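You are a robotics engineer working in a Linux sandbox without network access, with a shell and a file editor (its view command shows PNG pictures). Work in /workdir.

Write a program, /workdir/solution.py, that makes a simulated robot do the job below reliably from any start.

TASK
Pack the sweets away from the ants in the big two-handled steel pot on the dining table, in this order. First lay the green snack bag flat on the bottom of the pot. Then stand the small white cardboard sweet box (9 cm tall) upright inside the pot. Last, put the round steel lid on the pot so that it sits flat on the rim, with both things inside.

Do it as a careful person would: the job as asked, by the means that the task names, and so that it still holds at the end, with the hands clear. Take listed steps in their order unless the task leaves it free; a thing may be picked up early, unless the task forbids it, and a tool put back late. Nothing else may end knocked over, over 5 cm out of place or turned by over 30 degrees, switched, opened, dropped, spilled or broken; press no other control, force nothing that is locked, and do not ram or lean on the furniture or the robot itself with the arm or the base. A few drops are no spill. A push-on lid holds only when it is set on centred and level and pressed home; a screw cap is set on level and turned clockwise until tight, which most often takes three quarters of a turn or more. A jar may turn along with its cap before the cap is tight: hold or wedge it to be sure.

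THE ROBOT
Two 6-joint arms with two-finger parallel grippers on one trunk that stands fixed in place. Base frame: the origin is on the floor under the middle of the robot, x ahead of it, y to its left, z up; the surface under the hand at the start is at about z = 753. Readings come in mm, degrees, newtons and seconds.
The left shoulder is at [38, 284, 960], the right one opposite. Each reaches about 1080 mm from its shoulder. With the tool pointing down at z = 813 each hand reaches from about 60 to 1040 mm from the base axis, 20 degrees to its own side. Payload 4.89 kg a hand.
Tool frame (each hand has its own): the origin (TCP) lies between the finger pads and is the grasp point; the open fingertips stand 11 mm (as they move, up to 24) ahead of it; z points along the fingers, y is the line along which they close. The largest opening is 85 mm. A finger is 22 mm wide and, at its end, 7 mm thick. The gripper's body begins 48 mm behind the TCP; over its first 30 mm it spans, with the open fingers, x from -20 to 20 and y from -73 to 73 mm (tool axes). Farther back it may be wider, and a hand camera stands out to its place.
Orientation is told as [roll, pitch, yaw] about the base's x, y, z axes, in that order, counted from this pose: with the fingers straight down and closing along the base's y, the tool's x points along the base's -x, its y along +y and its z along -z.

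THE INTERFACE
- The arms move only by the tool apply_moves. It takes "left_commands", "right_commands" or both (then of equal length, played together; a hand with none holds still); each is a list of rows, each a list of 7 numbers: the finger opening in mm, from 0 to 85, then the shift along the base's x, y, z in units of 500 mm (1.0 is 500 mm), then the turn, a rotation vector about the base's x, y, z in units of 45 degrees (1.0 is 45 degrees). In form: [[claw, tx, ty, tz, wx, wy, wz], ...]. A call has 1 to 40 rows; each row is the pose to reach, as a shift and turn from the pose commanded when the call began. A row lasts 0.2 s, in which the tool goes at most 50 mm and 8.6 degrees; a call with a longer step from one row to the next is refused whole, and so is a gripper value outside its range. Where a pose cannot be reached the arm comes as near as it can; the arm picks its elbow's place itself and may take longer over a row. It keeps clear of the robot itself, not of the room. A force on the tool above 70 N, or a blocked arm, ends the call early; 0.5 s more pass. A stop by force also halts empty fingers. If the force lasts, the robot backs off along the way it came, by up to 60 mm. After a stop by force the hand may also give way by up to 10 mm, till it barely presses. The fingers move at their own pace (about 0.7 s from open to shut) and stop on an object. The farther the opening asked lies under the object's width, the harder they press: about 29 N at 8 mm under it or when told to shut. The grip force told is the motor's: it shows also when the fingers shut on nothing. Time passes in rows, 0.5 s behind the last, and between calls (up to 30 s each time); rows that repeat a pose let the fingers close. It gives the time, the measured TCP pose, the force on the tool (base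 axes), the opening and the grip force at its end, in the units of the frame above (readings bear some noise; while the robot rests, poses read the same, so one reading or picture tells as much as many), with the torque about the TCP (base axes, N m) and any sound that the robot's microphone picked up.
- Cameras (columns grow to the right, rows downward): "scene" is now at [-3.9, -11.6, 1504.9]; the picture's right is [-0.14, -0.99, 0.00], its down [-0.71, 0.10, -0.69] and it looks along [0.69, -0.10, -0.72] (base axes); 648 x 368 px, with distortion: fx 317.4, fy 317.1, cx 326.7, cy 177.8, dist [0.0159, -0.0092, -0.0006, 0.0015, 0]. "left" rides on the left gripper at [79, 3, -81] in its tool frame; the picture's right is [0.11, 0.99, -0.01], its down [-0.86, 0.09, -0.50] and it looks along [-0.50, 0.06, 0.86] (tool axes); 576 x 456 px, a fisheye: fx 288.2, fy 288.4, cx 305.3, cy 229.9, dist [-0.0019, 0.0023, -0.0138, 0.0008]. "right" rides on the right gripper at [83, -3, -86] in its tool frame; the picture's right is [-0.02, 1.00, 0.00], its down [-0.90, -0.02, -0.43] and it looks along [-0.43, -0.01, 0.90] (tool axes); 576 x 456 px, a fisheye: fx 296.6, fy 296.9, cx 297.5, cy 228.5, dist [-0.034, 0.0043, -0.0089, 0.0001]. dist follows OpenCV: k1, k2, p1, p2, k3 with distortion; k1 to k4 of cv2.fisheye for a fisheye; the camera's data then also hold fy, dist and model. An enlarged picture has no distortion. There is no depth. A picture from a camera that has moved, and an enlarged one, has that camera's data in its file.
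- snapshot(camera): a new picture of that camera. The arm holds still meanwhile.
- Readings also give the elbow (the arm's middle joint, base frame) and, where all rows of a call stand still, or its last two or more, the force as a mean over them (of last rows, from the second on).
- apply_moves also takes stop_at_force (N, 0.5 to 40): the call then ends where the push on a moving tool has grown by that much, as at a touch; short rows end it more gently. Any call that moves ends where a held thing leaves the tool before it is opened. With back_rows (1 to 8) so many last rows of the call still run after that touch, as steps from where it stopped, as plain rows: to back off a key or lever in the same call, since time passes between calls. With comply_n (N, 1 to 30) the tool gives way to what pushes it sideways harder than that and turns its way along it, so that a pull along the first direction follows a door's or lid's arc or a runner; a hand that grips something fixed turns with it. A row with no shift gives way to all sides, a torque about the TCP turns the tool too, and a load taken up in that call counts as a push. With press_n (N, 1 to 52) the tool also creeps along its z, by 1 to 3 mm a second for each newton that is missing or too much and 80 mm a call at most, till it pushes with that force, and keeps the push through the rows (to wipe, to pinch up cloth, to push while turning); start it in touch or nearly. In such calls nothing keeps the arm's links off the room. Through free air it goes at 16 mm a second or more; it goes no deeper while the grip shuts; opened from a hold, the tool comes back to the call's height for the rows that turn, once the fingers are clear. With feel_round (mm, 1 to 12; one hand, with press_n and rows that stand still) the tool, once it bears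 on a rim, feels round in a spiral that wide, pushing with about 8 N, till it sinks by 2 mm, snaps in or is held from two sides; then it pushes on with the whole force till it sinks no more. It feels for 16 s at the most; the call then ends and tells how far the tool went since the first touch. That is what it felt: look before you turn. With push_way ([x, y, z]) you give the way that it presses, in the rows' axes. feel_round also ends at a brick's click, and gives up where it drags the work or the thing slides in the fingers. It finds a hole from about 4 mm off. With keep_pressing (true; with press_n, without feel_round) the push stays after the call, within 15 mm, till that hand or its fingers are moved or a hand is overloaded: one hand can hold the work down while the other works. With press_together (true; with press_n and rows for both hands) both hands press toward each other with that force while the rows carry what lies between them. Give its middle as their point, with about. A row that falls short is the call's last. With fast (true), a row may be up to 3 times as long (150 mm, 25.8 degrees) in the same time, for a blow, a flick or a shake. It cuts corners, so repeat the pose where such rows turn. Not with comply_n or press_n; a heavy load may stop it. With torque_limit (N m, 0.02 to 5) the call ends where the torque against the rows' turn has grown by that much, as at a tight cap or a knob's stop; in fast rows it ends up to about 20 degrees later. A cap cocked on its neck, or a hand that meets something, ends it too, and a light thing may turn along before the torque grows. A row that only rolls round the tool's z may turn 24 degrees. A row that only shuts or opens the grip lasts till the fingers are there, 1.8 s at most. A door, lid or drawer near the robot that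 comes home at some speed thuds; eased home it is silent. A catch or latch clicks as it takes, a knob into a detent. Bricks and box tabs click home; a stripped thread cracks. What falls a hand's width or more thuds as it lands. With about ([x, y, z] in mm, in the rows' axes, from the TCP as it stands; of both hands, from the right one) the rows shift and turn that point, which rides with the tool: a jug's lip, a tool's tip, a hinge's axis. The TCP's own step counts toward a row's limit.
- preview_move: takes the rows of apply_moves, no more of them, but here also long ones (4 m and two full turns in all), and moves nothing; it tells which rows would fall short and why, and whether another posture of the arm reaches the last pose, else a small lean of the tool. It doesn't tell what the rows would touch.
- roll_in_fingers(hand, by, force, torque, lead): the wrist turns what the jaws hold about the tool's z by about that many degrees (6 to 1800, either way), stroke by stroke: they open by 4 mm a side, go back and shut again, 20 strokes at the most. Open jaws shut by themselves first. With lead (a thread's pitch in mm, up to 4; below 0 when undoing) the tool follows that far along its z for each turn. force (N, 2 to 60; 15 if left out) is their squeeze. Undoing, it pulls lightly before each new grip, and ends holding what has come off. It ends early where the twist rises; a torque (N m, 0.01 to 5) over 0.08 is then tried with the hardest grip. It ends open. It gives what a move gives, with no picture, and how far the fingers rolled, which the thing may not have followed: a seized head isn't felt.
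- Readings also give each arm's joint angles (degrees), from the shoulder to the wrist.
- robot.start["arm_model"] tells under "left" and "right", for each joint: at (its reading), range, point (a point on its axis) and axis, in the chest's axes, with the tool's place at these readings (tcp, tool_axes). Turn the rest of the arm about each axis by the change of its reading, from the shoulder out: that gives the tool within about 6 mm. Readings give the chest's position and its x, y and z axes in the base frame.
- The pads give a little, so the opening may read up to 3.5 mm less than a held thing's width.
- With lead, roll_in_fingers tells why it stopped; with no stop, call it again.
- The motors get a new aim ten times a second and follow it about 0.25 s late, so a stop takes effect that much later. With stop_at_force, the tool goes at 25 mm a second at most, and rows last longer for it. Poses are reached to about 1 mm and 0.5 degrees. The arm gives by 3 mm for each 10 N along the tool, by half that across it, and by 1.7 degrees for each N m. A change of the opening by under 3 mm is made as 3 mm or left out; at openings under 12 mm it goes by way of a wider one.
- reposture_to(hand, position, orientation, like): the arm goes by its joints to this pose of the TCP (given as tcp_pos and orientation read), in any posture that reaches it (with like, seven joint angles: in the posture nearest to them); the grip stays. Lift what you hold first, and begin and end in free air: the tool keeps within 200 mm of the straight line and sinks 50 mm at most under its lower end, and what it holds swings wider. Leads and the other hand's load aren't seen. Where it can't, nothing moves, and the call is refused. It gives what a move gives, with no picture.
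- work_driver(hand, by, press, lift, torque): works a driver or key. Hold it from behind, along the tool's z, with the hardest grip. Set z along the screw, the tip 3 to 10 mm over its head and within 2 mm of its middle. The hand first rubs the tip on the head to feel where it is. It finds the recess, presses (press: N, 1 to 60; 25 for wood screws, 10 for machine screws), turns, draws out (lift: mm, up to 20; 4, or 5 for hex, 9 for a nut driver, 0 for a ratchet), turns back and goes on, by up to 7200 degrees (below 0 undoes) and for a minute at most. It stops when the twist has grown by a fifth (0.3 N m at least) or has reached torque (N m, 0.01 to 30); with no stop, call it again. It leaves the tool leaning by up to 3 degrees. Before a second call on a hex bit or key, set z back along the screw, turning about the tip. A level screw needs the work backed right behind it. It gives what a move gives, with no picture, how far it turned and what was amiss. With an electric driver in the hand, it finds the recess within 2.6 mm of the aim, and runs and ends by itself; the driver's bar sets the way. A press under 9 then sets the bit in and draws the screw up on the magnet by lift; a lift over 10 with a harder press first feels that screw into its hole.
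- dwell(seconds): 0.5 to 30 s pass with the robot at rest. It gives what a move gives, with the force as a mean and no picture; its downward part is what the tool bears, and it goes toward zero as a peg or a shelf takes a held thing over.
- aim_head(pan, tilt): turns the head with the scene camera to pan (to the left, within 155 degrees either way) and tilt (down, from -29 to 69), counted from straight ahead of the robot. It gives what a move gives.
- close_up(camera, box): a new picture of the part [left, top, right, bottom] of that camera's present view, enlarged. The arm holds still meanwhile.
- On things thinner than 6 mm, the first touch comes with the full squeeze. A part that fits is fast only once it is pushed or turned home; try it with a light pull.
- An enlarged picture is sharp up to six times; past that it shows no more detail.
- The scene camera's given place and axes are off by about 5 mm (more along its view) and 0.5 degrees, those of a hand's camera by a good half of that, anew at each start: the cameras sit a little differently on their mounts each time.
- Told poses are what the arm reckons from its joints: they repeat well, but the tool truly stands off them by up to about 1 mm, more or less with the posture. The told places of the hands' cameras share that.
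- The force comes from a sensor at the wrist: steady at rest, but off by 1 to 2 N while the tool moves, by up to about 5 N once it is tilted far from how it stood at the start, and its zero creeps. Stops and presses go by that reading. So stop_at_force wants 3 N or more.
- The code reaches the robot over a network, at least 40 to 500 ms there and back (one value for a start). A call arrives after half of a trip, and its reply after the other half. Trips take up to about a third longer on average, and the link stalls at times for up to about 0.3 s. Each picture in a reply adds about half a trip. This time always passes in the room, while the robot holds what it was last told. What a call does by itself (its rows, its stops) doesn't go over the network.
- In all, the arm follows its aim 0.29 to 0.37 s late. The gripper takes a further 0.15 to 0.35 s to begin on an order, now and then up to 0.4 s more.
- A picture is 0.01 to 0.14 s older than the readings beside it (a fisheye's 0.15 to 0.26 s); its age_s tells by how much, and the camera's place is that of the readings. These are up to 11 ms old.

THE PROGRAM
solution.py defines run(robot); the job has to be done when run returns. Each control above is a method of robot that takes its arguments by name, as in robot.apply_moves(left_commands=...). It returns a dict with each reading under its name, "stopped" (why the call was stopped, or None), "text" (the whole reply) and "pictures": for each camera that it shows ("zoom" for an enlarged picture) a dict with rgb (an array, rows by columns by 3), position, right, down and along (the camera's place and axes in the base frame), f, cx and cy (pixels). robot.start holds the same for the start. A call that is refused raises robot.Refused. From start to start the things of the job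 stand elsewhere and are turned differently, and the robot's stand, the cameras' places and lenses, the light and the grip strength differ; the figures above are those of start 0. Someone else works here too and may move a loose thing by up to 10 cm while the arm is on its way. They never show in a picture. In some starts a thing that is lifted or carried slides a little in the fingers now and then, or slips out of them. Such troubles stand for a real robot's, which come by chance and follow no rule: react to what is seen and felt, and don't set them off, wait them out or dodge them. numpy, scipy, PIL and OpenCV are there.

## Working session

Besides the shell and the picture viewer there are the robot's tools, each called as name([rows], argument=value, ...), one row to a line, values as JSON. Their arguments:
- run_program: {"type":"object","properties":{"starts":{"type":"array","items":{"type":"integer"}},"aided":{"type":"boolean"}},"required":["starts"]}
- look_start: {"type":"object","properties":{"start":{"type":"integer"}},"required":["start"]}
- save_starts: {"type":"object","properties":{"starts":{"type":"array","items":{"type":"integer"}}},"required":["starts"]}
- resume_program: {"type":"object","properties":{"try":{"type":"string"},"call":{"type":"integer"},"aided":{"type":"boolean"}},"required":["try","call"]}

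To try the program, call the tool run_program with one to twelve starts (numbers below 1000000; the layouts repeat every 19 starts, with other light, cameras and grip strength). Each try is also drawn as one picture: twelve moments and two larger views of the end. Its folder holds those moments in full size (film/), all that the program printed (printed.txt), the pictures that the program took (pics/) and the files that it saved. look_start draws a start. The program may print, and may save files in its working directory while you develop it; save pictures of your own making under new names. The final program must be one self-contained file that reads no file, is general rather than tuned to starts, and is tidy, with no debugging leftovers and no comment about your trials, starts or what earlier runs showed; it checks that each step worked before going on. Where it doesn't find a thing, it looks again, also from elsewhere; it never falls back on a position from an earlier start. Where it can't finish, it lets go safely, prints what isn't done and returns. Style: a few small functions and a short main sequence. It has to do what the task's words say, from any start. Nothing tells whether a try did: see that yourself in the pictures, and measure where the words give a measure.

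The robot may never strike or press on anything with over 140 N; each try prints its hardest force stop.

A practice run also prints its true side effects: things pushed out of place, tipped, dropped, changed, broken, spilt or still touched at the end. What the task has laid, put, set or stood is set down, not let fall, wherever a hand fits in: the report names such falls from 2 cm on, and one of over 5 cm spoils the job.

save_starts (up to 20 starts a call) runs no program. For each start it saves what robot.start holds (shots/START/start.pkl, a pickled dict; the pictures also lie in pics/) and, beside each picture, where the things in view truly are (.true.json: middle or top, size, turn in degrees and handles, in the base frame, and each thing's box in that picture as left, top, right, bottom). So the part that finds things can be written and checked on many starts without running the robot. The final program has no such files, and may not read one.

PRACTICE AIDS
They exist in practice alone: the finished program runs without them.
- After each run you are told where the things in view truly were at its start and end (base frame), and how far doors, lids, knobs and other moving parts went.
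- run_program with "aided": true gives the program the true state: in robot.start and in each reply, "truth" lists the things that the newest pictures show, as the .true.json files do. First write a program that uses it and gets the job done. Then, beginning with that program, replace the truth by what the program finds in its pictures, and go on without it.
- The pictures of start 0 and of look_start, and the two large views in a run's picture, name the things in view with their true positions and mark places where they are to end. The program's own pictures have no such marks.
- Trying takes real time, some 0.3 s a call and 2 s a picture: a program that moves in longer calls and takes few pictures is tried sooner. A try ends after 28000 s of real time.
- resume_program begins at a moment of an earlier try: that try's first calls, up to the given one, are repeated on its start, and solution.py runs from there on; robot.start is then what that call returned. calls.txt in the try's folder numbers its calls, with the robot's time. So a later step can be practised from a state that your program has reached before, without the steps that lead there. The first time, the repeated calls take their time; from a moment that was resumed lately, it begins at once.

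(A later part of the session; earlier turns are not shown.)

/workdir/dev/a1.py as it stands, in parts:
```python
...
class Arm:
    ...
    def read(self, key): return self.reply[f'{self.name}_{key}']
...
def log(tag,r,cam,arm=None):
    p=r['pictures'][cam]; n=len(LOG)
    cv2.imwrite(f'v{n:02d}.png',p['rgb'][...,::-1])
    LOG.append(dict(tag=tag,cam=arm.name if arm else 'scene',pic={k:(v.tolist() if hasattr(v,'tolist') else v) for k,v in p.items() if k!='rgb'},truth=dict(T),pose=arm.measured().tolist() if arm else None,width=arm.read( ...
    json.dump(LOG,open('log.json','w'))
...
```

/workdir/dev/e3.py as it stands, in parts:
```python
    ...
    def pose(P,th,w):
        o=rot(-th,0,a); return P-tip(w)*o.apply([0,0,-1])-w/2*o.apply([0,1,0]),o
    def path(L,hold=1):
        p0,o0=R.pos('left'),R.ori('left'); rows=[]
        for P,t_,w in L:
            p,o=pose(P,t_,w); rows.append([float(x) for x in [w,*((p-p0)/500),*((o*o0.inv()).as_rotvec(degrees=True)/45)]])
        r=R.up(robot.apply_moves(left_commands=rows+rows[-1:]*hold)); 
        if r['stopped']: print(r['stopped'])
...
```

View /workdir/dev/v.png

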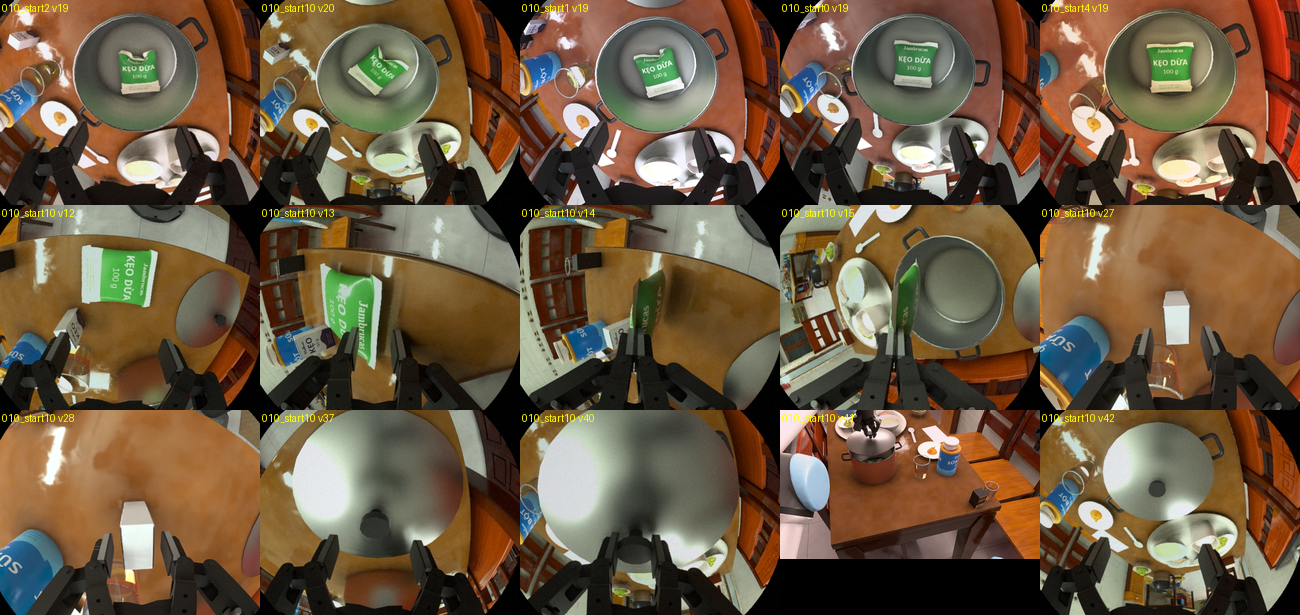

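```bash
cd /workdir && mkdir -p src && cat > src/1_geom.py <<'E'
"""Pack the snack bag and the sweet box into the stock pot, then put the lid on.

Lengths are in mm and angles in degrees, in the base frame. A pose is [x, y, z, roll, pitch, yaw].
"""
import itertools

import cv2
import numpy as np
from scipy.optimize import least_squares
from scipy.spatial.transform import Rotation

UP = np.array([0.0, 0.0, 1.0])
TOOL_DOWN = np.diag([-1.0, 1.0, -1.0])

# Nominal sizes: the fits start from them and measure what matters.
TABLE_HEIGHT = 753.0
POT_RADIUS, POT_HEIGHT, POT_WALL, POT_FLOOR = 115.0, 150.0, 4.0, 5.0
LID_RADIUS, KNOB_RADIUS, KNOB_MIDDLE, KNOB_TOP = 119.0, 16.0, 37.0, 43.0
BAG_LENGTH, BAG_WIDTH, SEAL_HEIGHT = 136.0, 109.0, 16.5
BOX_SIZE = np.array([48.0, 29.0, 87.0])


class Trouble(Exception):
    """A step did not work out."""


# ---------------------------------------------------------------- geometry

def way(degrees):
    """Level unit vector(s) at the given bearing(s)."""
    a = np.radians(degrees)
    return np.stack([np.cos(a), np.sin(a), np.zeros_like(a)], -1)


def bearing(vector):
    return np.degrees(np.arctan2(vector[..., 1], vector[..., 0]))


def flat_length(vector):
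    return np.hypot(vector[..., 0], vector[..., 1])


def unit(vector):
    return vector / (np.linalg.norm(vector, axis=-1, keepdims=True) + 1e-9)


def wrap(degrees):
    return (degrees + 180) % 360 - 180


def turn_of(angles):
    return Rotation.from_euler('xyz', angles, degrees=True)


def turn_about(vector):
    return Rotation.from_rotvec(vector, degrees=True)


def angles_of(turn):
    return turn.as_euler('xyz', degrees=True)


def tool_axes(angles):
    return turn_of(angles).as_matrix() @ TOOL_DOWN


def pose_with(point, tool_point, angles):
    """The pose(s) that put a point of the tool frame at a point of the base frame."""
    angles = np.asarray(angles, float)
    return np.concatenate([point - tool_axes(angles) @ np.asarray(tool_point, float), angles], -1)


def placed(pose, tool_points):
    """Points of the tool frame in the base frame, for one pose or many."""
    return pose[..., None, :3] + np.asarray(tool_points, float) @ tool_axes(pose[..., 3:]).swapaxes(-1, -2)


def shifted(pose, by):
    return pose + np.r_[by, 0, 0, 0]


def chain(corners, step):
    """Points along a polyline."""
    corners = np.asarray(corners, float)
    return np.vstack([np.linspace(a, b, int(np.linalg.norm(b - a) / step) + 2) for a, b in zip(corners, corners[1:])])


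def tip(width):
    """How far the fingertips stand ahead of the TCP at this opening."""
    return np.sqrt(57.5 ** 2 - (width / 2 - 5.5) ** 2) - 33.1


def hand_outline(width):
    """Points on the outside of fingers, body, plug and camera, in the tool frame."""
    end, half = tip(width), width / 2
    knuckle = np.interp(width, [0, 30, 85], [60, 65, 69])
    finger = chain([(11, half + 7, end), (11, half + 13, end - 8), (14, half + 14, end - 38), (14, half + 31, end - 48),
                    (14, knuckle, -66 - width / 4), (28, 28, -107), (28, 28, -180)], 9)
    plug = chain([(-52, 15, -125), (-52, 15, -87), (-25, 15, -87)], 15)
    camera = chain([(40, 18, -112), (70, 18, -90), (95, 18, -81), (106, 18, -108)], 12)
    side = np.vstack([finger, finger * [-1, 1, 1], plug, camera])
    return np.vstack([side, side * [1, -1, 1]])
E
cat > src/2_vision.py <<'E'


# ---------------------------------------------------------------- pictures

class View:
    """A picture with its camera. `error` is that camera's mounting error (shift, turn), as far as known."""

    def __init__(self, picture, error):
        self.camera, self.error = picture, error
        self.position = np.asarray(picture['position'], float)
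        self.frame = np.array([picture['right'], picture['down'], picture['along']])
        rgb = cv2.GaussianBlur(np.asarray(picture['rgb'], np.float32) / 255, (0, 0), 0.8)
        self.lab = cv2.cvtColor(rgb, cv2.COLOR_RGB2Lab) * np.float32([0.7, 1, 1])
        high, low = rgb.max(-1) + 0.02, rgb.min(-1) + 0.02
        green = np.clip(8 * (rgb[..., 1] - rgb[..., ::2].max(-1)) / high - 0.6, 0, 1)
        grey = np.clip(6 * low / high - 4, 0, 1)
        self.tints = np.dstack([green, grey * np.clip(3 * high - 0.9, 0, 1), grey, np.clip(2 - 5 * high, 0, 1)])
        self.free = np.zeros(high.shape, np.float32)
        self.free[3:-3, 3:-3] = 1
        if picture.get('model') == 'fisheye':
            rows, columns = np.indices(high.shape)
            self.free[np.hypot(columns - picture['cx'], rows - picture['cy']) > picture['f']] = 0

    def hide_hand(self, pose, width):
        """Leave out the part of the picture that the camera's own hand covers."""
        end, half = tip(width), width / 2
        pad = [(15, half - 4, end + 4), (15, half + 17, end + 4), (17, half - 4, end - 45), (17, half + 18, end - 45)]
        links = [(23, half - 4, end - 35), (23, half + 36, end - 40), (23, 72, -80), (23, 4, -80)]
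        palm = [(22, 0, -48), (22, 45, -48), (40, 0, -85), (40, 45, -85)]
        for part, side in itertools.product((pad, links, palm), (1, -1)):
            corners = np.vstack([np.multiply(part, [x, side, 1]) for x in (1, -1)])
            cv2.fillConvexPoly(self.free, cv2.convexHull(self.project(placed(pose, corners)).astype(np.int32)), 0)

    def project(self, points, error=None):
        error = self.error if error is None else error
        q = ((points - self.position) @ self.frame.T - error[:3]) @ turn_about(error[3:]).as_matrix()
        x, y, z = q[..., 0], q[..., 1], q[..., 2]
        c, k = self.camera, self.camera.get('dist')
        if c.get('model') == 'fisheye':
            r = np.hypot(x, y) + 1e-9
            angle = np.arctan2(r, z)
            scale = angle * np.polyval([*k[::-1], 1], np.minimum(angle, 1.2) ** 2) / r
            x, y = x * scale, y * scale
        else:
            x, y = (np.clip(v / np.maximum(z, 1), -1.8, 1.8) for v in (x, y))
            if k is not None:
                r2 = x * x + y * y
                scale = np.polyval([k[4], k[1], k[0], 1], np.minimum(r2, 2.2))
                x, y = (x * scale + 2 * k[2] * x * y + k[3] * (r2 + 2 * x * x),
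                        y * scale + 2 * k[3] * x * y + k[2] * (r2 + 2 * y * y))
        return np.stack([c['f'] * x + c['cx'], c.get('fy', c['f']) * y + c['cy']], -1)

    def plan(self, grid):
        """What the picture shows on a level grid: edges (length = strength, angle doubled), tints, visibility."""
        pixels = self.project(grid)
        lab = sample(self.lab, pixels)
        seen = cv2.erode(sample(self.free, pixels), np.ones((3, 3)))
        gx, gy = cv2.Sobel(lab, -1, 0, 1) / 4, cv2.Sobel(lab, -1, 1, 0) / 4
        xx, yy, xy = (gx * gx).sum(-1), (gy * gy).sum(-1), (gx * gy).sum(-1)
        edges = np.dstack([xx - yy, 2 * xy]) / (xx + yy + 12)[..., None]
        return np.dstack([edges, sample(self.tints, pixels)]) * seen[..., None], seen


GREEN, WHITE, GREY, DARK = np.eye(4)


def sample(image, pixels):
    return cv2.remap(image, pixels.astype(np.float32), None, cv2.INTER_LINEAR)


def level_grid(middle, span, cell):
    steps = np.arange(-int(span / cell), int(span / cell) + 1) * cell
    return middle + np.stack(np.meshgrid(steps, steps, [0], indexing='ij'), -1)[:, :, 0]


def overlay(views, grid):
    """The mean plan of several views: only what lies at the grid's height falls together in it."""
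    plans, seen = zip(*(view.plan(grid) for view in views))
    return sum(plans) / np.maximum(sum(seen), 0.75 * len(views))[..., None]


def match(views, middle, span, shape, yaws=(0,), cell=2.5, count=1):
    """The best places of a level shape near `middle`, as (score, point, yaw).

    shape(x, y) gives the signed distance from its outline and a list of (zone, wanted tints).
    """
    plan = overlay(views, level_grid(middle, span + 125, cell))
    local = level_grid(0, 125, cell)
    scores = []
    for yaw in yaws:
        distance, zones = shape(local @ way(yaw), local @ way(yaw + 90))
        normal = 2 * np.arctan2(*np.gradient(distance)[::-1])
        line = np.exp(-(distance / cell) ** 2)
        tints = sum(zone[..., None] / zone.sum() * tint for zone, tint in zones)
        kernel = np.dstack([np.cos(normal) * line / line.sum(), np.sin(normal) * line / line.sum(), tints])
        scores.append(sum(cv2.matchTemplate(plan[..., i].astype(np.float32), kernel[..., i].astype(np.float32), cv2.TM_CCORR)
                          for i in range(6) if kernel[..., i].any()))
    best, which, found = np.max(scores, 0), np.argmax(scores, 0), []
    for _ in range(count):
        i, j = np.unravel_index(best.argmax(), best.shape)
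        found.append((best[i, j], middle + cell * np.array([i - len(best) // 2, j - len(best) // 2, 0]), yaws[which[i, j]]))
        cv2.circle(best, (int(j), int(i)), int(40 / cell), -9, -1)
    return found


def find_edges(view, points, tangents, reach):
    """The strongest edge within `reach` across each point of an outline: pixel, normal per mm, strength, seen."""
    pixels = view.project(points)
    normals = unit(view.project(points + tangents) - pixels)[:, ::-1] * [1, -1]
    scale = view.camera['f'] / np.linalg.norm(points - view.position, axis=1, keepdims=True)
    steps = np.linspace(-1, 1, 41)
    line = pixels[:, None] + (np.maximum(reach * scale, 1.5) * steps)[..., None] * normals[:, None]
    contrast = np.linalg.norm(sample(view.lab, line + normals[:, None]) - sample(view.lab, line - normals[:, None]), axis=-1)
    peaks = (contrast[:, 1:-1] >= contrast[:, :-2]) & (contrast[:, 1:-1] > contrast[:, 2:])
    best = (peaks * contrast[:, 1:-1] * (1 - 0.5 * steps[1:-1] ** 2)).argmax(1) + 1
    rows, seen = np.arange(len(points)), sample(view.free, line).min(1) > 0.9
    strength = np.clip((contrast[rows, best] - 1.5) / 4, 0, 1) * peaks.any(1) * seen
    return line[rows, best], normals / np.maximum(scale, 0.7), strength, seen


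def fit(views, outline, guess, spread, reaches=(6, 3, 2), calibrate=False):
    """Fit outline(values, eye) -> (points, tangents) to the edges in the views; a zero tangent hides its point.

    Returns the values and the share of the visible outline that lies on edges. With `calibrate`, the
    mounting error of the views' camera is fitted too.
    """
    n = len(guess)
    prior = np.r_[guess, np.zeros(6 * calibrate)]
    spread = np.r_[spread, [3, 3, 3, 0.4, 0.4, 0.4] * calibrate]
    values = prior.copy()

    def misses(x):
        return np.concatenate([((view.project(outline(x[:n], view.position)[0], x[n:] if calibrate else None) - pixels)
                                * normals).sum(1) for view, (pixels, normals, _, _) in zip(views, edges)])

    def residuals(x):
        miss = misses(x)
        return np.r_[strength * miss / np.sqrt(1 + (2 * miss / reach) ** 2), (x - prior) / spread]

    for reach in reaches:
        edges = [find_edges(view, *outline(values[:n], view.position), reach) for view in views]
        shown = np.concatenate([outline(values[:n], view.position)[1].any(1) & edge[3] for view, edge in zip(views, edges)])
        strength = np.concatenate([edge[2] for edge in edges]) * shown
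        values = least_squares(residuals, values, x_scale=spread, max_nfev=12).x
        if calibrate:
            views[0].error[:] = values[n:]
    return values[:n], (strength * (abs(misses(values)) < 1.5)).sum() / max(shown.sum(), 0.2 * len(shown))


def standing_edges(views, middle, span):
    """Points on the upper edges of whatever stands near `middle` (a point on the table)."""
    points = [np.empty((0, 3))]
    for height in np.arange(40, 230, 4):
        grid = level_grid(middle + height * UP, span, 2.5)
        agreed = flat_length(overlay(views, grid)) > 0.72
        _, labels, stats, _ = cv2.connectedComponentsWithStats(agreed.astype(np.uint8))
        points.append(grid[agreed & (stats[labels, cv2.CC_STAT_AREA] >= 8)][::2])
    return np.vstack(points)
E
cat > src/3_things.py <<'E'


# ---------------------------------------------------------------- the things

def circle(middle, radius, count=90):
    around = np.arange(count) * 360 / count
    return middle + radius * way(around), way(around + 90)


def pot_shape(x, y):
    r = np.hypot(x, y)
    return r - POT_RADIUS + 1, [(r < POT_RADIUS - 8, 0.3 * (GREY + GREEN))]


def pot_outline(pot, eye=None):
    """pot: the middle of the rim and its radius."""
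    return circle(pot[:3], pot[3])


def lid_shape(x, y):
    r = np.hypot(x, y)
    return r - LID_RADIUS, [(r < LID_RADIUS - 8, 0.3 * GREY)]


def lid_outline(lid, eye):
    """lid: the middle of its underside, its radius and its slope along x and y."""
    edge, along = circle(np.zeros(3), lid[3])
    edge[:, 2] = 3 * (edge @ (eye - lid[:3]) < lid[3] ** 2)
    knob, around = circle(KNOB_TOP * UP, KNOB_RADIUS, 16)
    return lid[:3] + turn_about([lid[5], -lid[4], 0]).apply(np.vstack([edge, knob])), np.vstack([along, around])


def bag_shape(x, y):
    distance = np.maximum(abs(x) - BAG_LENGTH / 2, abs(y) - 49 - x * x / 800)
    inside = distance < -2
    return distance, [(inside & (x > -32) & (x < 56), GREEN), (inside & (x < -38), 0.4 * (WHITE - GREEN)),
                      ((distance > 3) & (distance < 15), -0.6 * GREEN)]


def bag_outline(bag, eye=None):
    """bag: its middle at the height of the seals, its yaw and its scale."""
    t = np.linspace(-50, 50, 21)
    seal, side = np.c_[0 * t + BAG_LENGTH / 2, t, 0 * t], np.c_[t, 48.5 + t * t / 1000, 0 * t - 2]
    turn = turn_about(bag[3] * UP)
    return (bag[:3] + bag[4] * turn.apply(np.vstack([seal, -seal, side, side * [1, -1, 1]])),
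            turn.apply(np.repeat([[0, 1, 0], [1, 0, 0]], 2 * len(t), 0)))


def see_pot(views, near, span):
    score, middle, _ = match(views, near, span, pot_shape)[0]
    pot, support = fit(views, pot_outline, np.r_[middle, POT_RADIUS], [20, 20, 0.3, 1])
    return pot, score, support


def see_lid(views, near, span):
    score, middle, _ = match(views, near, span, lid_shape)[0]
    lid, support = fit(views, lid_outline, np.r_[middle, LID_RADIUS, 0, 0], [20, 20, 0.3, 1, 0.05, 0.05])
    return lid, score, support


def see_bag(views, near, span):
    score, middle, yaw = match(views, near, span, bag_shape, range(0, 360, 6), cell=4)[0]
    bag, support = fit(views, bag_outline, np.r_[middle, yaw, 1], [20, 20, 0.3, 10, 0.01])
    return bag, score, support
E
cat > dev/data.py <<'E'
import json,glob,sys,time,os,pickle
import numpy as np,cv2
np.set_printoptions(precision=1,suppress=True,linewidth=220,legacy='1.25')
for f in sorted(glob.glob('/workdir/src/[123]*.py')): exec(open(f).read())
class Run:
    def __init__(s,d):
        s.d=d; s.L=json.load(open(d+'/log.json')); s.err={c:np.zeros(6) for c in('left','right','scene')}
        if os.path.exists('dev/cal_'+d[5:]+'.pkl'): s.err=pickle.load(open('dev/cal_'+d[5:]+'.pkl','rb'))
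        s.table=s.L[0]['truth']['stock pot']['foot_top_z'][0]
    def views(s,tag,cam=None):
        V=[]
        for i,e in enumerate(s.L):
            if e['tag']==tag and (cam is None or e['cam']==cam or (cam=='hand' and e['cam']!='scene')):
                v=View(dict(e['pic'],rgb=cv2.imread(f'{s.d}/v{i:02d}.png')[...,::-1]),s.err[e['cam']])
                if e['pose']: v.hide_hand(np.array(e['pose']),e['width'])
                v.T=T=e['truth']; v.e=e
                v.lid=np.r_[T['pot lid']['centre'][:2],T['pot lid']['foot_top_z'][0]]; v.pot=np.r_[T['stock pot']['centre'][:2],T['stock pot']['foot_top_z'][1]]
                C=np.array(T['coconut candy bag']['corners']); v.bag=np.r_[C.mean(0),bearing(max(C[1]-C[0]+C[2]-C[3],C[3]-C[0]+C[2]-C[1],key=np.linalg.norm))]
                v.box=np.r_[T['sweet box']['centre'],T['sweet box']['yaw'],T['sweet box']['size'][2]]
                V.append(v)
        return V
RUNS=sorted(glob.glob('runs/009*')+glob.glob('runs/010*'))
def draw(v,P,col=(255,0,255),im=None):
    if im is None: im=(v.camera['rgb']*(0.6+0.4*v.free[...,None])).astype('u1').copy()
    for u in v.project(P): cv2.circle(im,(int(u[0]*8),int(u[1]*8)),8,col,-1,cv2.LINE_AA,3)
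    return im
def sheet(ims,cols,w,out='dev/v.png'):
    ims=[cv2.resize(i,(w,int(w*.79)),interpolation=cv2.INTER_AREA) for i in ims]
    while len(ims)%cols: ims.append(ims[0]*0)
    cv2.imwrite(out,np.vstack([np.hstack(ims[i:i+cols]) for i in range(0,len(ims),cols)])[...,::-1])
E
cat > dev/t_cal.py <<'E'
exec(open('dev/data.py').read())
for d in RUNS:
    R=Run(d); t0=time.time()
    for cam in('left','right'):
        R.err[cam][:]=0
        V=R.views('calib',cam); tr=V[0].lid
        sc,m,_=match(V,np.r_[tr[:2]+[9,-12],753],40,lid_shape)[0]
        lid,sup=fit(V,lid_outline,np.r_[m,119,0,0],[20,20,15,3,.02,.02],(12,8,4,2,2),True)
        P=R.views('pot0',cam); pot,ps,pp=see_pot(P,np.r_[P[0].pot[:2]+[9,-12],lid[2]+150],60)
        print(d[5:] if cam=='left' else '',lid[:3]-tr,round(lid[3],1),'%.2f %.2f'%(sc,sup),R.err[cam][:3],'pot',pot-np.r_[P[0].pot,115],'%.2f %.2f'%(ps,pp),end=' ')
    print(round(time.time()-t0,1))
    pickle.dump(R.err,open('dev/cal_'+d[5:]+'.pkl','wb'))
E
python3 dev/t_cal.py | sed -E 's/  +/ /g; s/\[ /[/g'
```

```text
009_start0 [0.4 0.5 0.3] 119.9 0.85 0.97 [-1.9 -2.8 0.8] pot [-1.1 -2.4 0.3 0.2] 1.13 0.86 [0.5 -0.3 -0. ] 119.0 1.01 0.94 [-1.2 1.9 -5.7] pot [1.5 -0.1 0.1 2.4] 1.11 0.99 0.9
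009_start17 [0.7 1.4 1.5] 119.7 1.04 0.98 [0.4 -0.3 2. ] pot [1.5 0.6 1.6 2.8] 1.15 0.99 [-0.3 0.1 1. ] 120.0 0.92 0.98 [-1.8 1.9 3.8] pot [0.4 0.1 1.1 2.8] 1.15 1.00 0.7
009_start5 [-0.4 -0.8 0.8] 119.9 0.81 0.97 [0.3 -0.1 3. ] pot [-3.1 -4.2 0.8 0.3] 1.17 0.85 [-0.1 -1.3 0.4] 120.1 0.84 0.95 [1.2 1.9 0.9] pot [0.3 -3.3 0.3 -1.7] 1.15 0.98 0.8
009_start6 [-0.9 0.5 0.7] 119.5 1.05 0.97 [-2. -3.5 -1.4] pot [-2.6 -2.8 0.7 -0.5] 1.18 0.80 [-0.3 -0.1 0.2] 119.5 1.08 0.98 [1.4 -1.8 -5.6] pot [0.4 0.2 0.4 2.6] 1.14 1.00 0.7
010_start0 [0.4 0.5 0.5] 119.7 0.85 0.96 [-1.5 -2.8 1.2] pot [-0.8 -2.7 0.5 0.2] 1.13 0.86 [0.3 -0.1 0.1] 119.2 1.02 0.95 [-1.6 1.7 -6.5] pot [1.3 -0.1 0.2 2.8] 1.10 1.00 0.8
010_start1 [-0. 0.6 1.9] 119.3 0.89 0.98 [-2.6 -2.6 -4.6] pot [2.9 0.3 1.9 0.3] 1.19 0.88 [-0.2 0.6 1. ] 119.7 1.04 0.98 [-0.4 1.5 -3.1] pot [-0.2 -0.6 1.1 2.7] 1.16 1.00 0.7
010_start10 [-0.4 -0.3 0.3] 119.1 1.06 0.98 [-1.2 -2.7 0.9] pot [-2.6 -3.2 0.3 -1. ] 1.15 0.79 [-0.5 0.9 1.2] 119.9 0.92 0.98 [-1. -0.8 -2.4] pot [0.1 1.4 1.3 3.1] 1.16 0.99 0.8
010_start11 [0.9 -1.1 1.9] 119.6 0.86 0.98 [-4. -0.1 -1.3] pot [-4.3 -1.4 1.9 -0.8] 1.11 0.83 [1.1 -0.5 1. ] 119.6 0.82 0.97 [2.1 -3.1 -4. ] pot [3. -1.2 1. 0.3] 1.16 0.91 0.8
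010_start2 [-0.2 -1.1 1. ] 119.2 1.05 0.98 [-0.4 0.3 -3.3] pot [1.9 0.3 1. 1. ] 1.19 0.95 [0.7 -1.3 1.4] 120.5 1.01 0.95 [-0.1 2.3 0.3] pot [1.1 -0.5 1.6 4. ] 1.16 1.00 0.7
010_start3 [-0.5 -0.2 1.3] 118.7 0.93 0.96 [-3.4 0.8 -7.2] pot [-0.6 0.2 1.4 1.6] 1.20 1.00 [-0.2 -0.3 3.2] 119.5 0.97 0.92 [0.7 1.8 -4.5] pot [-0.7 -0. 3.3 2.5] 1.07 1.00 0.8
010_start4 [0.6 -1.2 0.2] 119.0 0.88 0.98 [-2.7 -3.7 -0.4] pot [2.6 0.2 0.3 1.1] 0.97 0.96 [0.2 -1.1 0.3] 119.4 0.86 0.97 [0.1 1.3 -3.1] pot [-0.2 -0.8 0.4 2.4] 1.14 0.96 0.8
010_start5 [-0.4 -0.9 0.3] 119.5 0.81 0.97 [-0.1 -1.1 4.5] pot [0.6 -2. 0.4 2.8] 1.18 0.89 [-0.4 -1.7 -0.2] 119.8 0.86 0.96 [0.6 0.7 1.6] pot [1.8 -5.3 -0.2 0.4] 1.15 0.84 0.8
010_start6 [-0.9 0.4 0.6] 119.5 1.05 0.97 [-2. -3.4 -1.4] pot [0.2 0.2 0.7 2.4] 1.19 0.99 [-0.3 -0.2 0.2] 119.3 1.08 0.98 [1.5 -2.9 -5. ] pot [1.3 0. 0.3 2.8] 1.15 0.98 0.7
010_start7 [0. 0.8 0.8] 118.7 1.06 0.99 [-0.6 -0.7 -1.9] pot [1. -0. 0.9 2. ] 1.20 1.00 [0.6 0.8 1.5] 119.8 0.85 0.98 [0.1 1.5 -0.2] pot [4. -0.3 1.5 0.5] 1.16 0.88 0.7
010_start8 [-1.6 -0.4 0.3] 118.6 0.92 0.99 [-0.2 -0.4 -3.4] pot [-0.4 -1.9 0.4 1.7] 1.19 0.99 [-0.8 -0.8 -0. ] 119.3 0.98 0.96 [0.6 -1.5 -1.8] pot [0.6 -1.4 0.1 2.3] 1.16 1.00 0.7
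010_start9 [-0.4 -0.2 1. ] 119.1 0.84 0.98 [0.3 -2.5 -2.3] pot [-1.2 -1.3 0.1 2.3] 1.16 0.97 [0.3 0.4 1.6] 120.4 0.76 0.97 [1.4 -1. -3.1] pot [-3.6 0.1 0.6 0.8] 1.12 0.85 0.8
```

```bash
cd /workdir && python3 - <<'E'
exec(open('dev/data.py').read())
ims=[]
for d in ['runs/010_start0','runs/010_start5','runs/010_start11']:
    R=Run(d)
    for v in R.views('pot0')+R.views('pot')[:1]:
        a=np.arange(0,360,.9); r=np.arange(103,127,.25)
        P=v.pot+r[:,None,None]*way(a)[None]
        im=sample(np.ascontiguousarray(v.camera['rgb']),v.project(P))
        for q in (110,115,120): im[int((q-103)*4),::6]=(255,255,0)
        ims.append(im)
cv2.imwrite('dev/v.png',np.vstack([np.hstack(ims[i:i+3]) for i in (0,3,6)])[...,::-1])
E
```

```text
(no output)
```

View /workdir/dev/v.png

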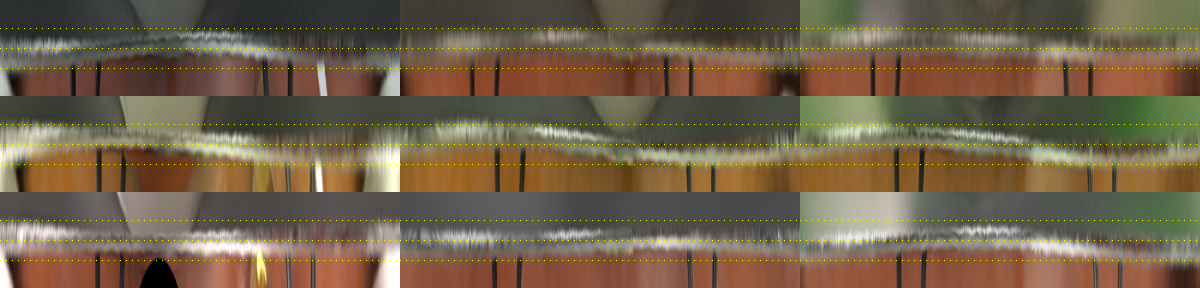

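```bash
cd /workdir && python3 - <<'E'
s=open('src/1_geom.py').read()
s=s.replace("115.0, 150.0, 4.0, 5.0","117.5, 150.0, 5.5, 5.0")
open('src/1_geom.py','w').write(s)
s=open('src/2_vision.py').read()
s=s.replace("def find_edges(view, points, tangents, reach):","def find_edges(view, points, tangents, reach, light):")
s=s.replace("""    contrast = np.linalg.norm(sample(view.lab, line + normals[:, None]) - sample(view.lab, line - normals[:, None]), axis=-1)
""","""    change = sample(view.lab, line + normals[:, None]) - sample(view.lab, line - normals[:, None])
    contrast = np.linalg.norm(change * [light, 1, 1], axis=-1)
""")
s=s.replace("reaches=(6, 3, 2), calibrate=False):","reaches=(6, 3, 2), light=1.0, calibrate=False):").replace("view.position), reach) for","view.position), reach, light) for")
s=s.replace("""edges. With `calibrate`, the
    mounting error of the views' camera is fitted too.""","""edges. `light` weighs brightness against
    colour. With `calibrate`, the mounting error of the views' camera is fitted too.""")
s=s.replace("def match(views, middle, span, shape, yaws=(0,), cell=2.5, count=1):","def match(views, middle, span, shape, yaws=(0,), cell=2.5, extent=125, count=1):").replace("span + 125","span + extent").replace("level_grid(0, 125","level_grid(0, extent")
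open('src/2_vision.py','w').write(s)
s=open('src/3_things.py').read()
s=s.replace("r - POT_RADIUS + 1,","r - POT_RADIUS + 1,").replace("[20, 20, 0.3, 1])","[20, 20, 0.3, 1], light=0.2)")
s+='''

BOX_RESTS = [(0, 0, 0), (90, 0, 0), (0, 90, 0)]


def box_turn(box):
    return turn_of([box[7], box[8], box[3]])


def box_height(box):
    return abs(box_turn(box).as_matrix()[2]) @ box[4:7]


def box_outline(box, eye):
    """box: its middle, its yaw, its three sizes, and the roll and pitch that tell on which face it rests."""
    turn, half = box_turn(box), box[4:7] / 2
    eye = turn.inv().apply(eye - box[:3])
    points, tangents = [], []
    for axis, a, b in itertools.product(range(3), (1, -1), (1, -1)):
        edge, along = np.roll([0, a, b], axis), np.eye(3)[axis]
        points.append((edge + np.linspace(-0.8, 0.8, (7, 5, 9)[axis])[:, None] * along) * half)
        tangents.append(np.tile(along * (edge * eye > half).any(), (len(points[-1]), 1)))
    return box[:3] + turn.apply(np.vstack(points)), turn.apply(np.vstack(tangents))


def see_box(views, near, span):
    found = []
    for roll, pitch, _ in BOX_RESTS:
        a, b, height = abs(turn_of([roll, pitch, 0]).apply(BOX_SIZE))

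        def shape(x, y):
            distance = np.maximum(abs(x) - a / 2, abs(y) - b / 2)
            return distance, [(distance < -2, 0.5 * WHITE + 0.2 * GREY), ((distance > 4) & (distance < 14), -0.5 * WHITE)]

        for score, top, yaw in match(views, near + height * UP, span, shape, range(0, 180, 10), extent=65, count=2):
            guess = np.r_[top - height / 2 * UP, yaw, BOX_SIZE, roll, pitch]
            box, support = fit(views, box_outline, guess, [10, 10, 1, 15, 1, 0.7, 2, 0.01, 0.01], (5, 3, 2))
            found.append((score + support, box, score, support))
    return sorted(found, key=lambda f: -f[0])
'''
open('src/3_things.py','w').write(s)
E
cat > dev/t2.py <<'E'
exec(open('dev/data.py').read())
from collections import defaultdict
S=defaultdict(list)
o=np.array([31,-42,0]); C=np.array([680,-80,0])
for d in RUNS[1:2]+RUNS[4:]:
    R=Run(d); z=R.table
    for tag,cam,sp in(('pot0','left',120),('pot0','right',120),('pot','hand',120),('bag_over','hand',120),('box_over','hand',120),('pot_bag','hand',120),('first','scene',420),('wide','scene',420),('lid_over','scene',120)):
        V=R.views(tag,cam); t=V[0].pot; x,a,b=see_pot(V,t+o if sp<200 else C+903*UP,sp); S['pot',tag,cam].append([*(x[:2]-t[:2]),x[3]-117.5,a,b])
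    for tag,cam,sp in(('lid','hand',120),('lid_near','hand',120),('lid_at','hand',120),('lid_over','hand',60),('pot_lid','hand',120),('first','scene',420),('wide','scene',420)):
        V=R.views(tag,cam); t=V[0].lid
        if tag in('lid_over','pot_lid') and t[2]<800: continue
        x,a,b=see_lid(V,t+o if sp<200 else C+753*UP,sp); S['lid',tag,cam].append([*(x[:2]-t[:2]),x[3]-119,a,b])
    for tag,cam,sp in(('bag','hand',120),('bag_near','hand',120),('pot_bag','hand',90),('first','scene',420),('wide','scene',420)):
        V=R.views(tag,cam); t=V[0].bag; x,a,b=see_bag(V,np.r_[t[:2],z+16.5+5*(tag=='pot_bag')]+o if sp<200 else C+770*UP,sp); S['bag',tag,cam].append([*(x[:2]-t[:2]),wrap(2*(x[3]-t[3]))/2,a,b])
    for tag,cam,sp in(('box','hand',120),('box_near','hand',120),('box_at','hand',120),('pot_box','hand',90),('box','scene',420),('first','scene',420)):
        V=R.views(tag,cam); t=V[0].box
        if tag=='pot_box' and t[0]<600: continue
        F=see_box(V,np.r_[t[:2],z+5*(tag=='pot_box')]+o if sp<200 else C+z*UP,sp); _,x,a,b=F[0]
        S['box',tag,cam].append([*(x[:2]-t[:2]),wrap(2*(x[3]-t[3]))/2,a,b,F[0][0]-F[1][0],x[6]-t[4]])
np.set_printoptions(precision=2)
for k,v in S.items():
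    v=np.array(v); print(k,'mean',v[:,:3].mean(0).round(1),'max',abs(v[:,:3]).max(0).round(1),'bad',(flat_length(v)>(25 if k[2]=='scene' else 5)).sum(),'min',v[:,3:].min(0),'med',np.median(v[:,3:],0))
E
time python3 dev/t2.py | sed -E 's/  +/ /g; s/\[ /[/g'
```

```text
('pot', 'pot0', 'left') mean [0.6 -0.9 0.5] max [2.1 2.2 1.2] bad 0 min [0.98 0.9 ] med [1.15 0.95]
('pot', 'pot0', 'right') mean [0.7 0.1 1.1] max [1.9 2.2 2.4] bad 0 min [1.09 0.9 ] med [1.17 0.98]
('pot', 'pot', 'hand') mean [0.3 -0.7 0.4] max [1.1 2.2 1.2] bad 0 min [1. 0.95] med [1.17 0.98]
('pot', 'bag_over', 'hand') mean [-0.4 -0. 0.5] max [1.2 2.3 1.1] bad 0 min [0.79 0.76] med [0.93 0.91]
('pot', 'box_over', 'hand') mean [-1.1 -12.9 0.2] max [18.2 160.9 1.4] bad 1 min [0.19 0.29] med [0.55 0.95]
('pot', 'pot_bag', 'hand') mean [0.5 -0.3 0.5] max [1.7 1.7 1.3] bad 0 min [0.98 0.88] med [1.15 0.94]
('pot', 'first', 'scene') mean [8.1 4.1 -0.3] max [51.8 10.8 3.2] bad 1 min [1.01 0.7 ] med [1.07 0.79]
('pot', 'wide', 'scene') mean [7.2 4.7 -0.1] max [50.7 11.8 2.4] bad 1 min [0.89 0.7 ] med [0.97 0.83]
('pot', 'lid_over', 'scene') mean [14.1 6.4 -0.1] max [56.6 44.1 1. ] bad 2 min [0.57 0.15] med [0.66 0.52]
('lid', 'lid', 'hand') mean [0. -0.4 0.7] max [1.6 1.6 1.4] bad 0 min [0.96 0.94] med [1.03 0.99]
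('lid', 'lid_near', 'hand') mean [0.7 -0.3 1.5] max [2.3 2. 2.6] bad 0 min [0.47 0.81] med [0.59 0.92]
('lid', 'lid_at', 'hand') mean [0.9 -0.2 2. ] max [2.2 1.7 3.5] bad 0 min [0.35 0.8 ] med [0.51 0.91]
('lid', 'lid_over', 'hand') mean [1.5 -0.4 2.5] max [2.6 1.6 3.7] bad 0 min [0.36 0.91] med [0.47 0.94]
('lid', 'pot_lid', 'hand') mean [0.3 -0.3 0.8] max [1.1 0.9 1.6] bad 0 min [0.9 0.95] med [1.04 0.97]
('lid', 'first', 'scene') mean [6.3 4.1 0. ] max [28.8 12. 3.7] bad 1 min [0.77 0.8 ] med [1.11 0.95]
('lid', 'wide', 'scene') mean [6.9 4.4 0.4] max [29.6 12.4 3.8] bad 1 min [0.88 0.93] med [1.05 0.98]
('bag', 'bag', 'hand') mean [-1.8 -0.3 0. ] max [3.7 1.4 0.5] bad 0 min [2.07 0.75] med [2.12 0.83]
('bag', 'bag_near', 'hand') mean [-2.5 -3.9 -0. ] max [5.2 7.9 0.6] bad 7 min [1.11 0.64] med [1.22 0.93]
('bag', 'pot_bag', 'hand') mean [-3.2 0.5 0.2] max [8.6 7.5 1.9] bad 6 min [1.68 0.56] med [1.97 0.69]
('bag', 'first', 'scene') mean [2.3 2.9 0.3] max [19.9 9.1 0.6] bad 0 min [2.03 0.77] med [2.14 0.8 ]
('bag', 'wide', 'scene') mean [4.4 3.6 0.2] max [20.9 10.1 0.6] bad 0 min [2.03 0.75] med [2.14 0.96]
('box', 'box', 'hand') mean [-0.1 -0.3 -0.1] max [1.3 1.9 1.3] bad 0 min [1.34 0.89 0.65 -0.51] med [1.4 0.95 1.03 0.26]
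('box', 'box_near', 'hand') mean [0.4 -0.4 -0. ] max [2.4 1.4 1. ] bad 0 min [1.27 0.78 0.02 -2.79] med [1.38 0.98 0.7 0.4 ]
('box', 'box_at', 'hand') mean [3.9 5.1 6.6] max [35.1 73.2 89.5] bad 2 min [0.88 0.68 0.05 -2.45] med [1.14 0.88 0.42 0.53]
('box', 'pot_box', 'hand') mean [-0.1 -0.3 -0.2] max [1.6 2.1 2.3] bad 0 min [1.26 0.49 0.01 -2.71] med [1.34 0.77 0.48 0.14]
('box', 'box', 'scene') mean [9.9 0.6 2.4] max [39.9 10. 20. ] bad 1 min [1.01 0.74 0.08 -1.4 ] med [1.41 0.97 0.71 -0.13]
('box', 'first', 'scene') mean [9.9 0.6 2.1] max [40. 10. 20.1] bad 1 min [1.02 0.76 0.02 -1.67] med [1.39 0.95 0.52 -0.42]
real	2m10.697s
user	2m10.616s
sys	0m0.955s
```

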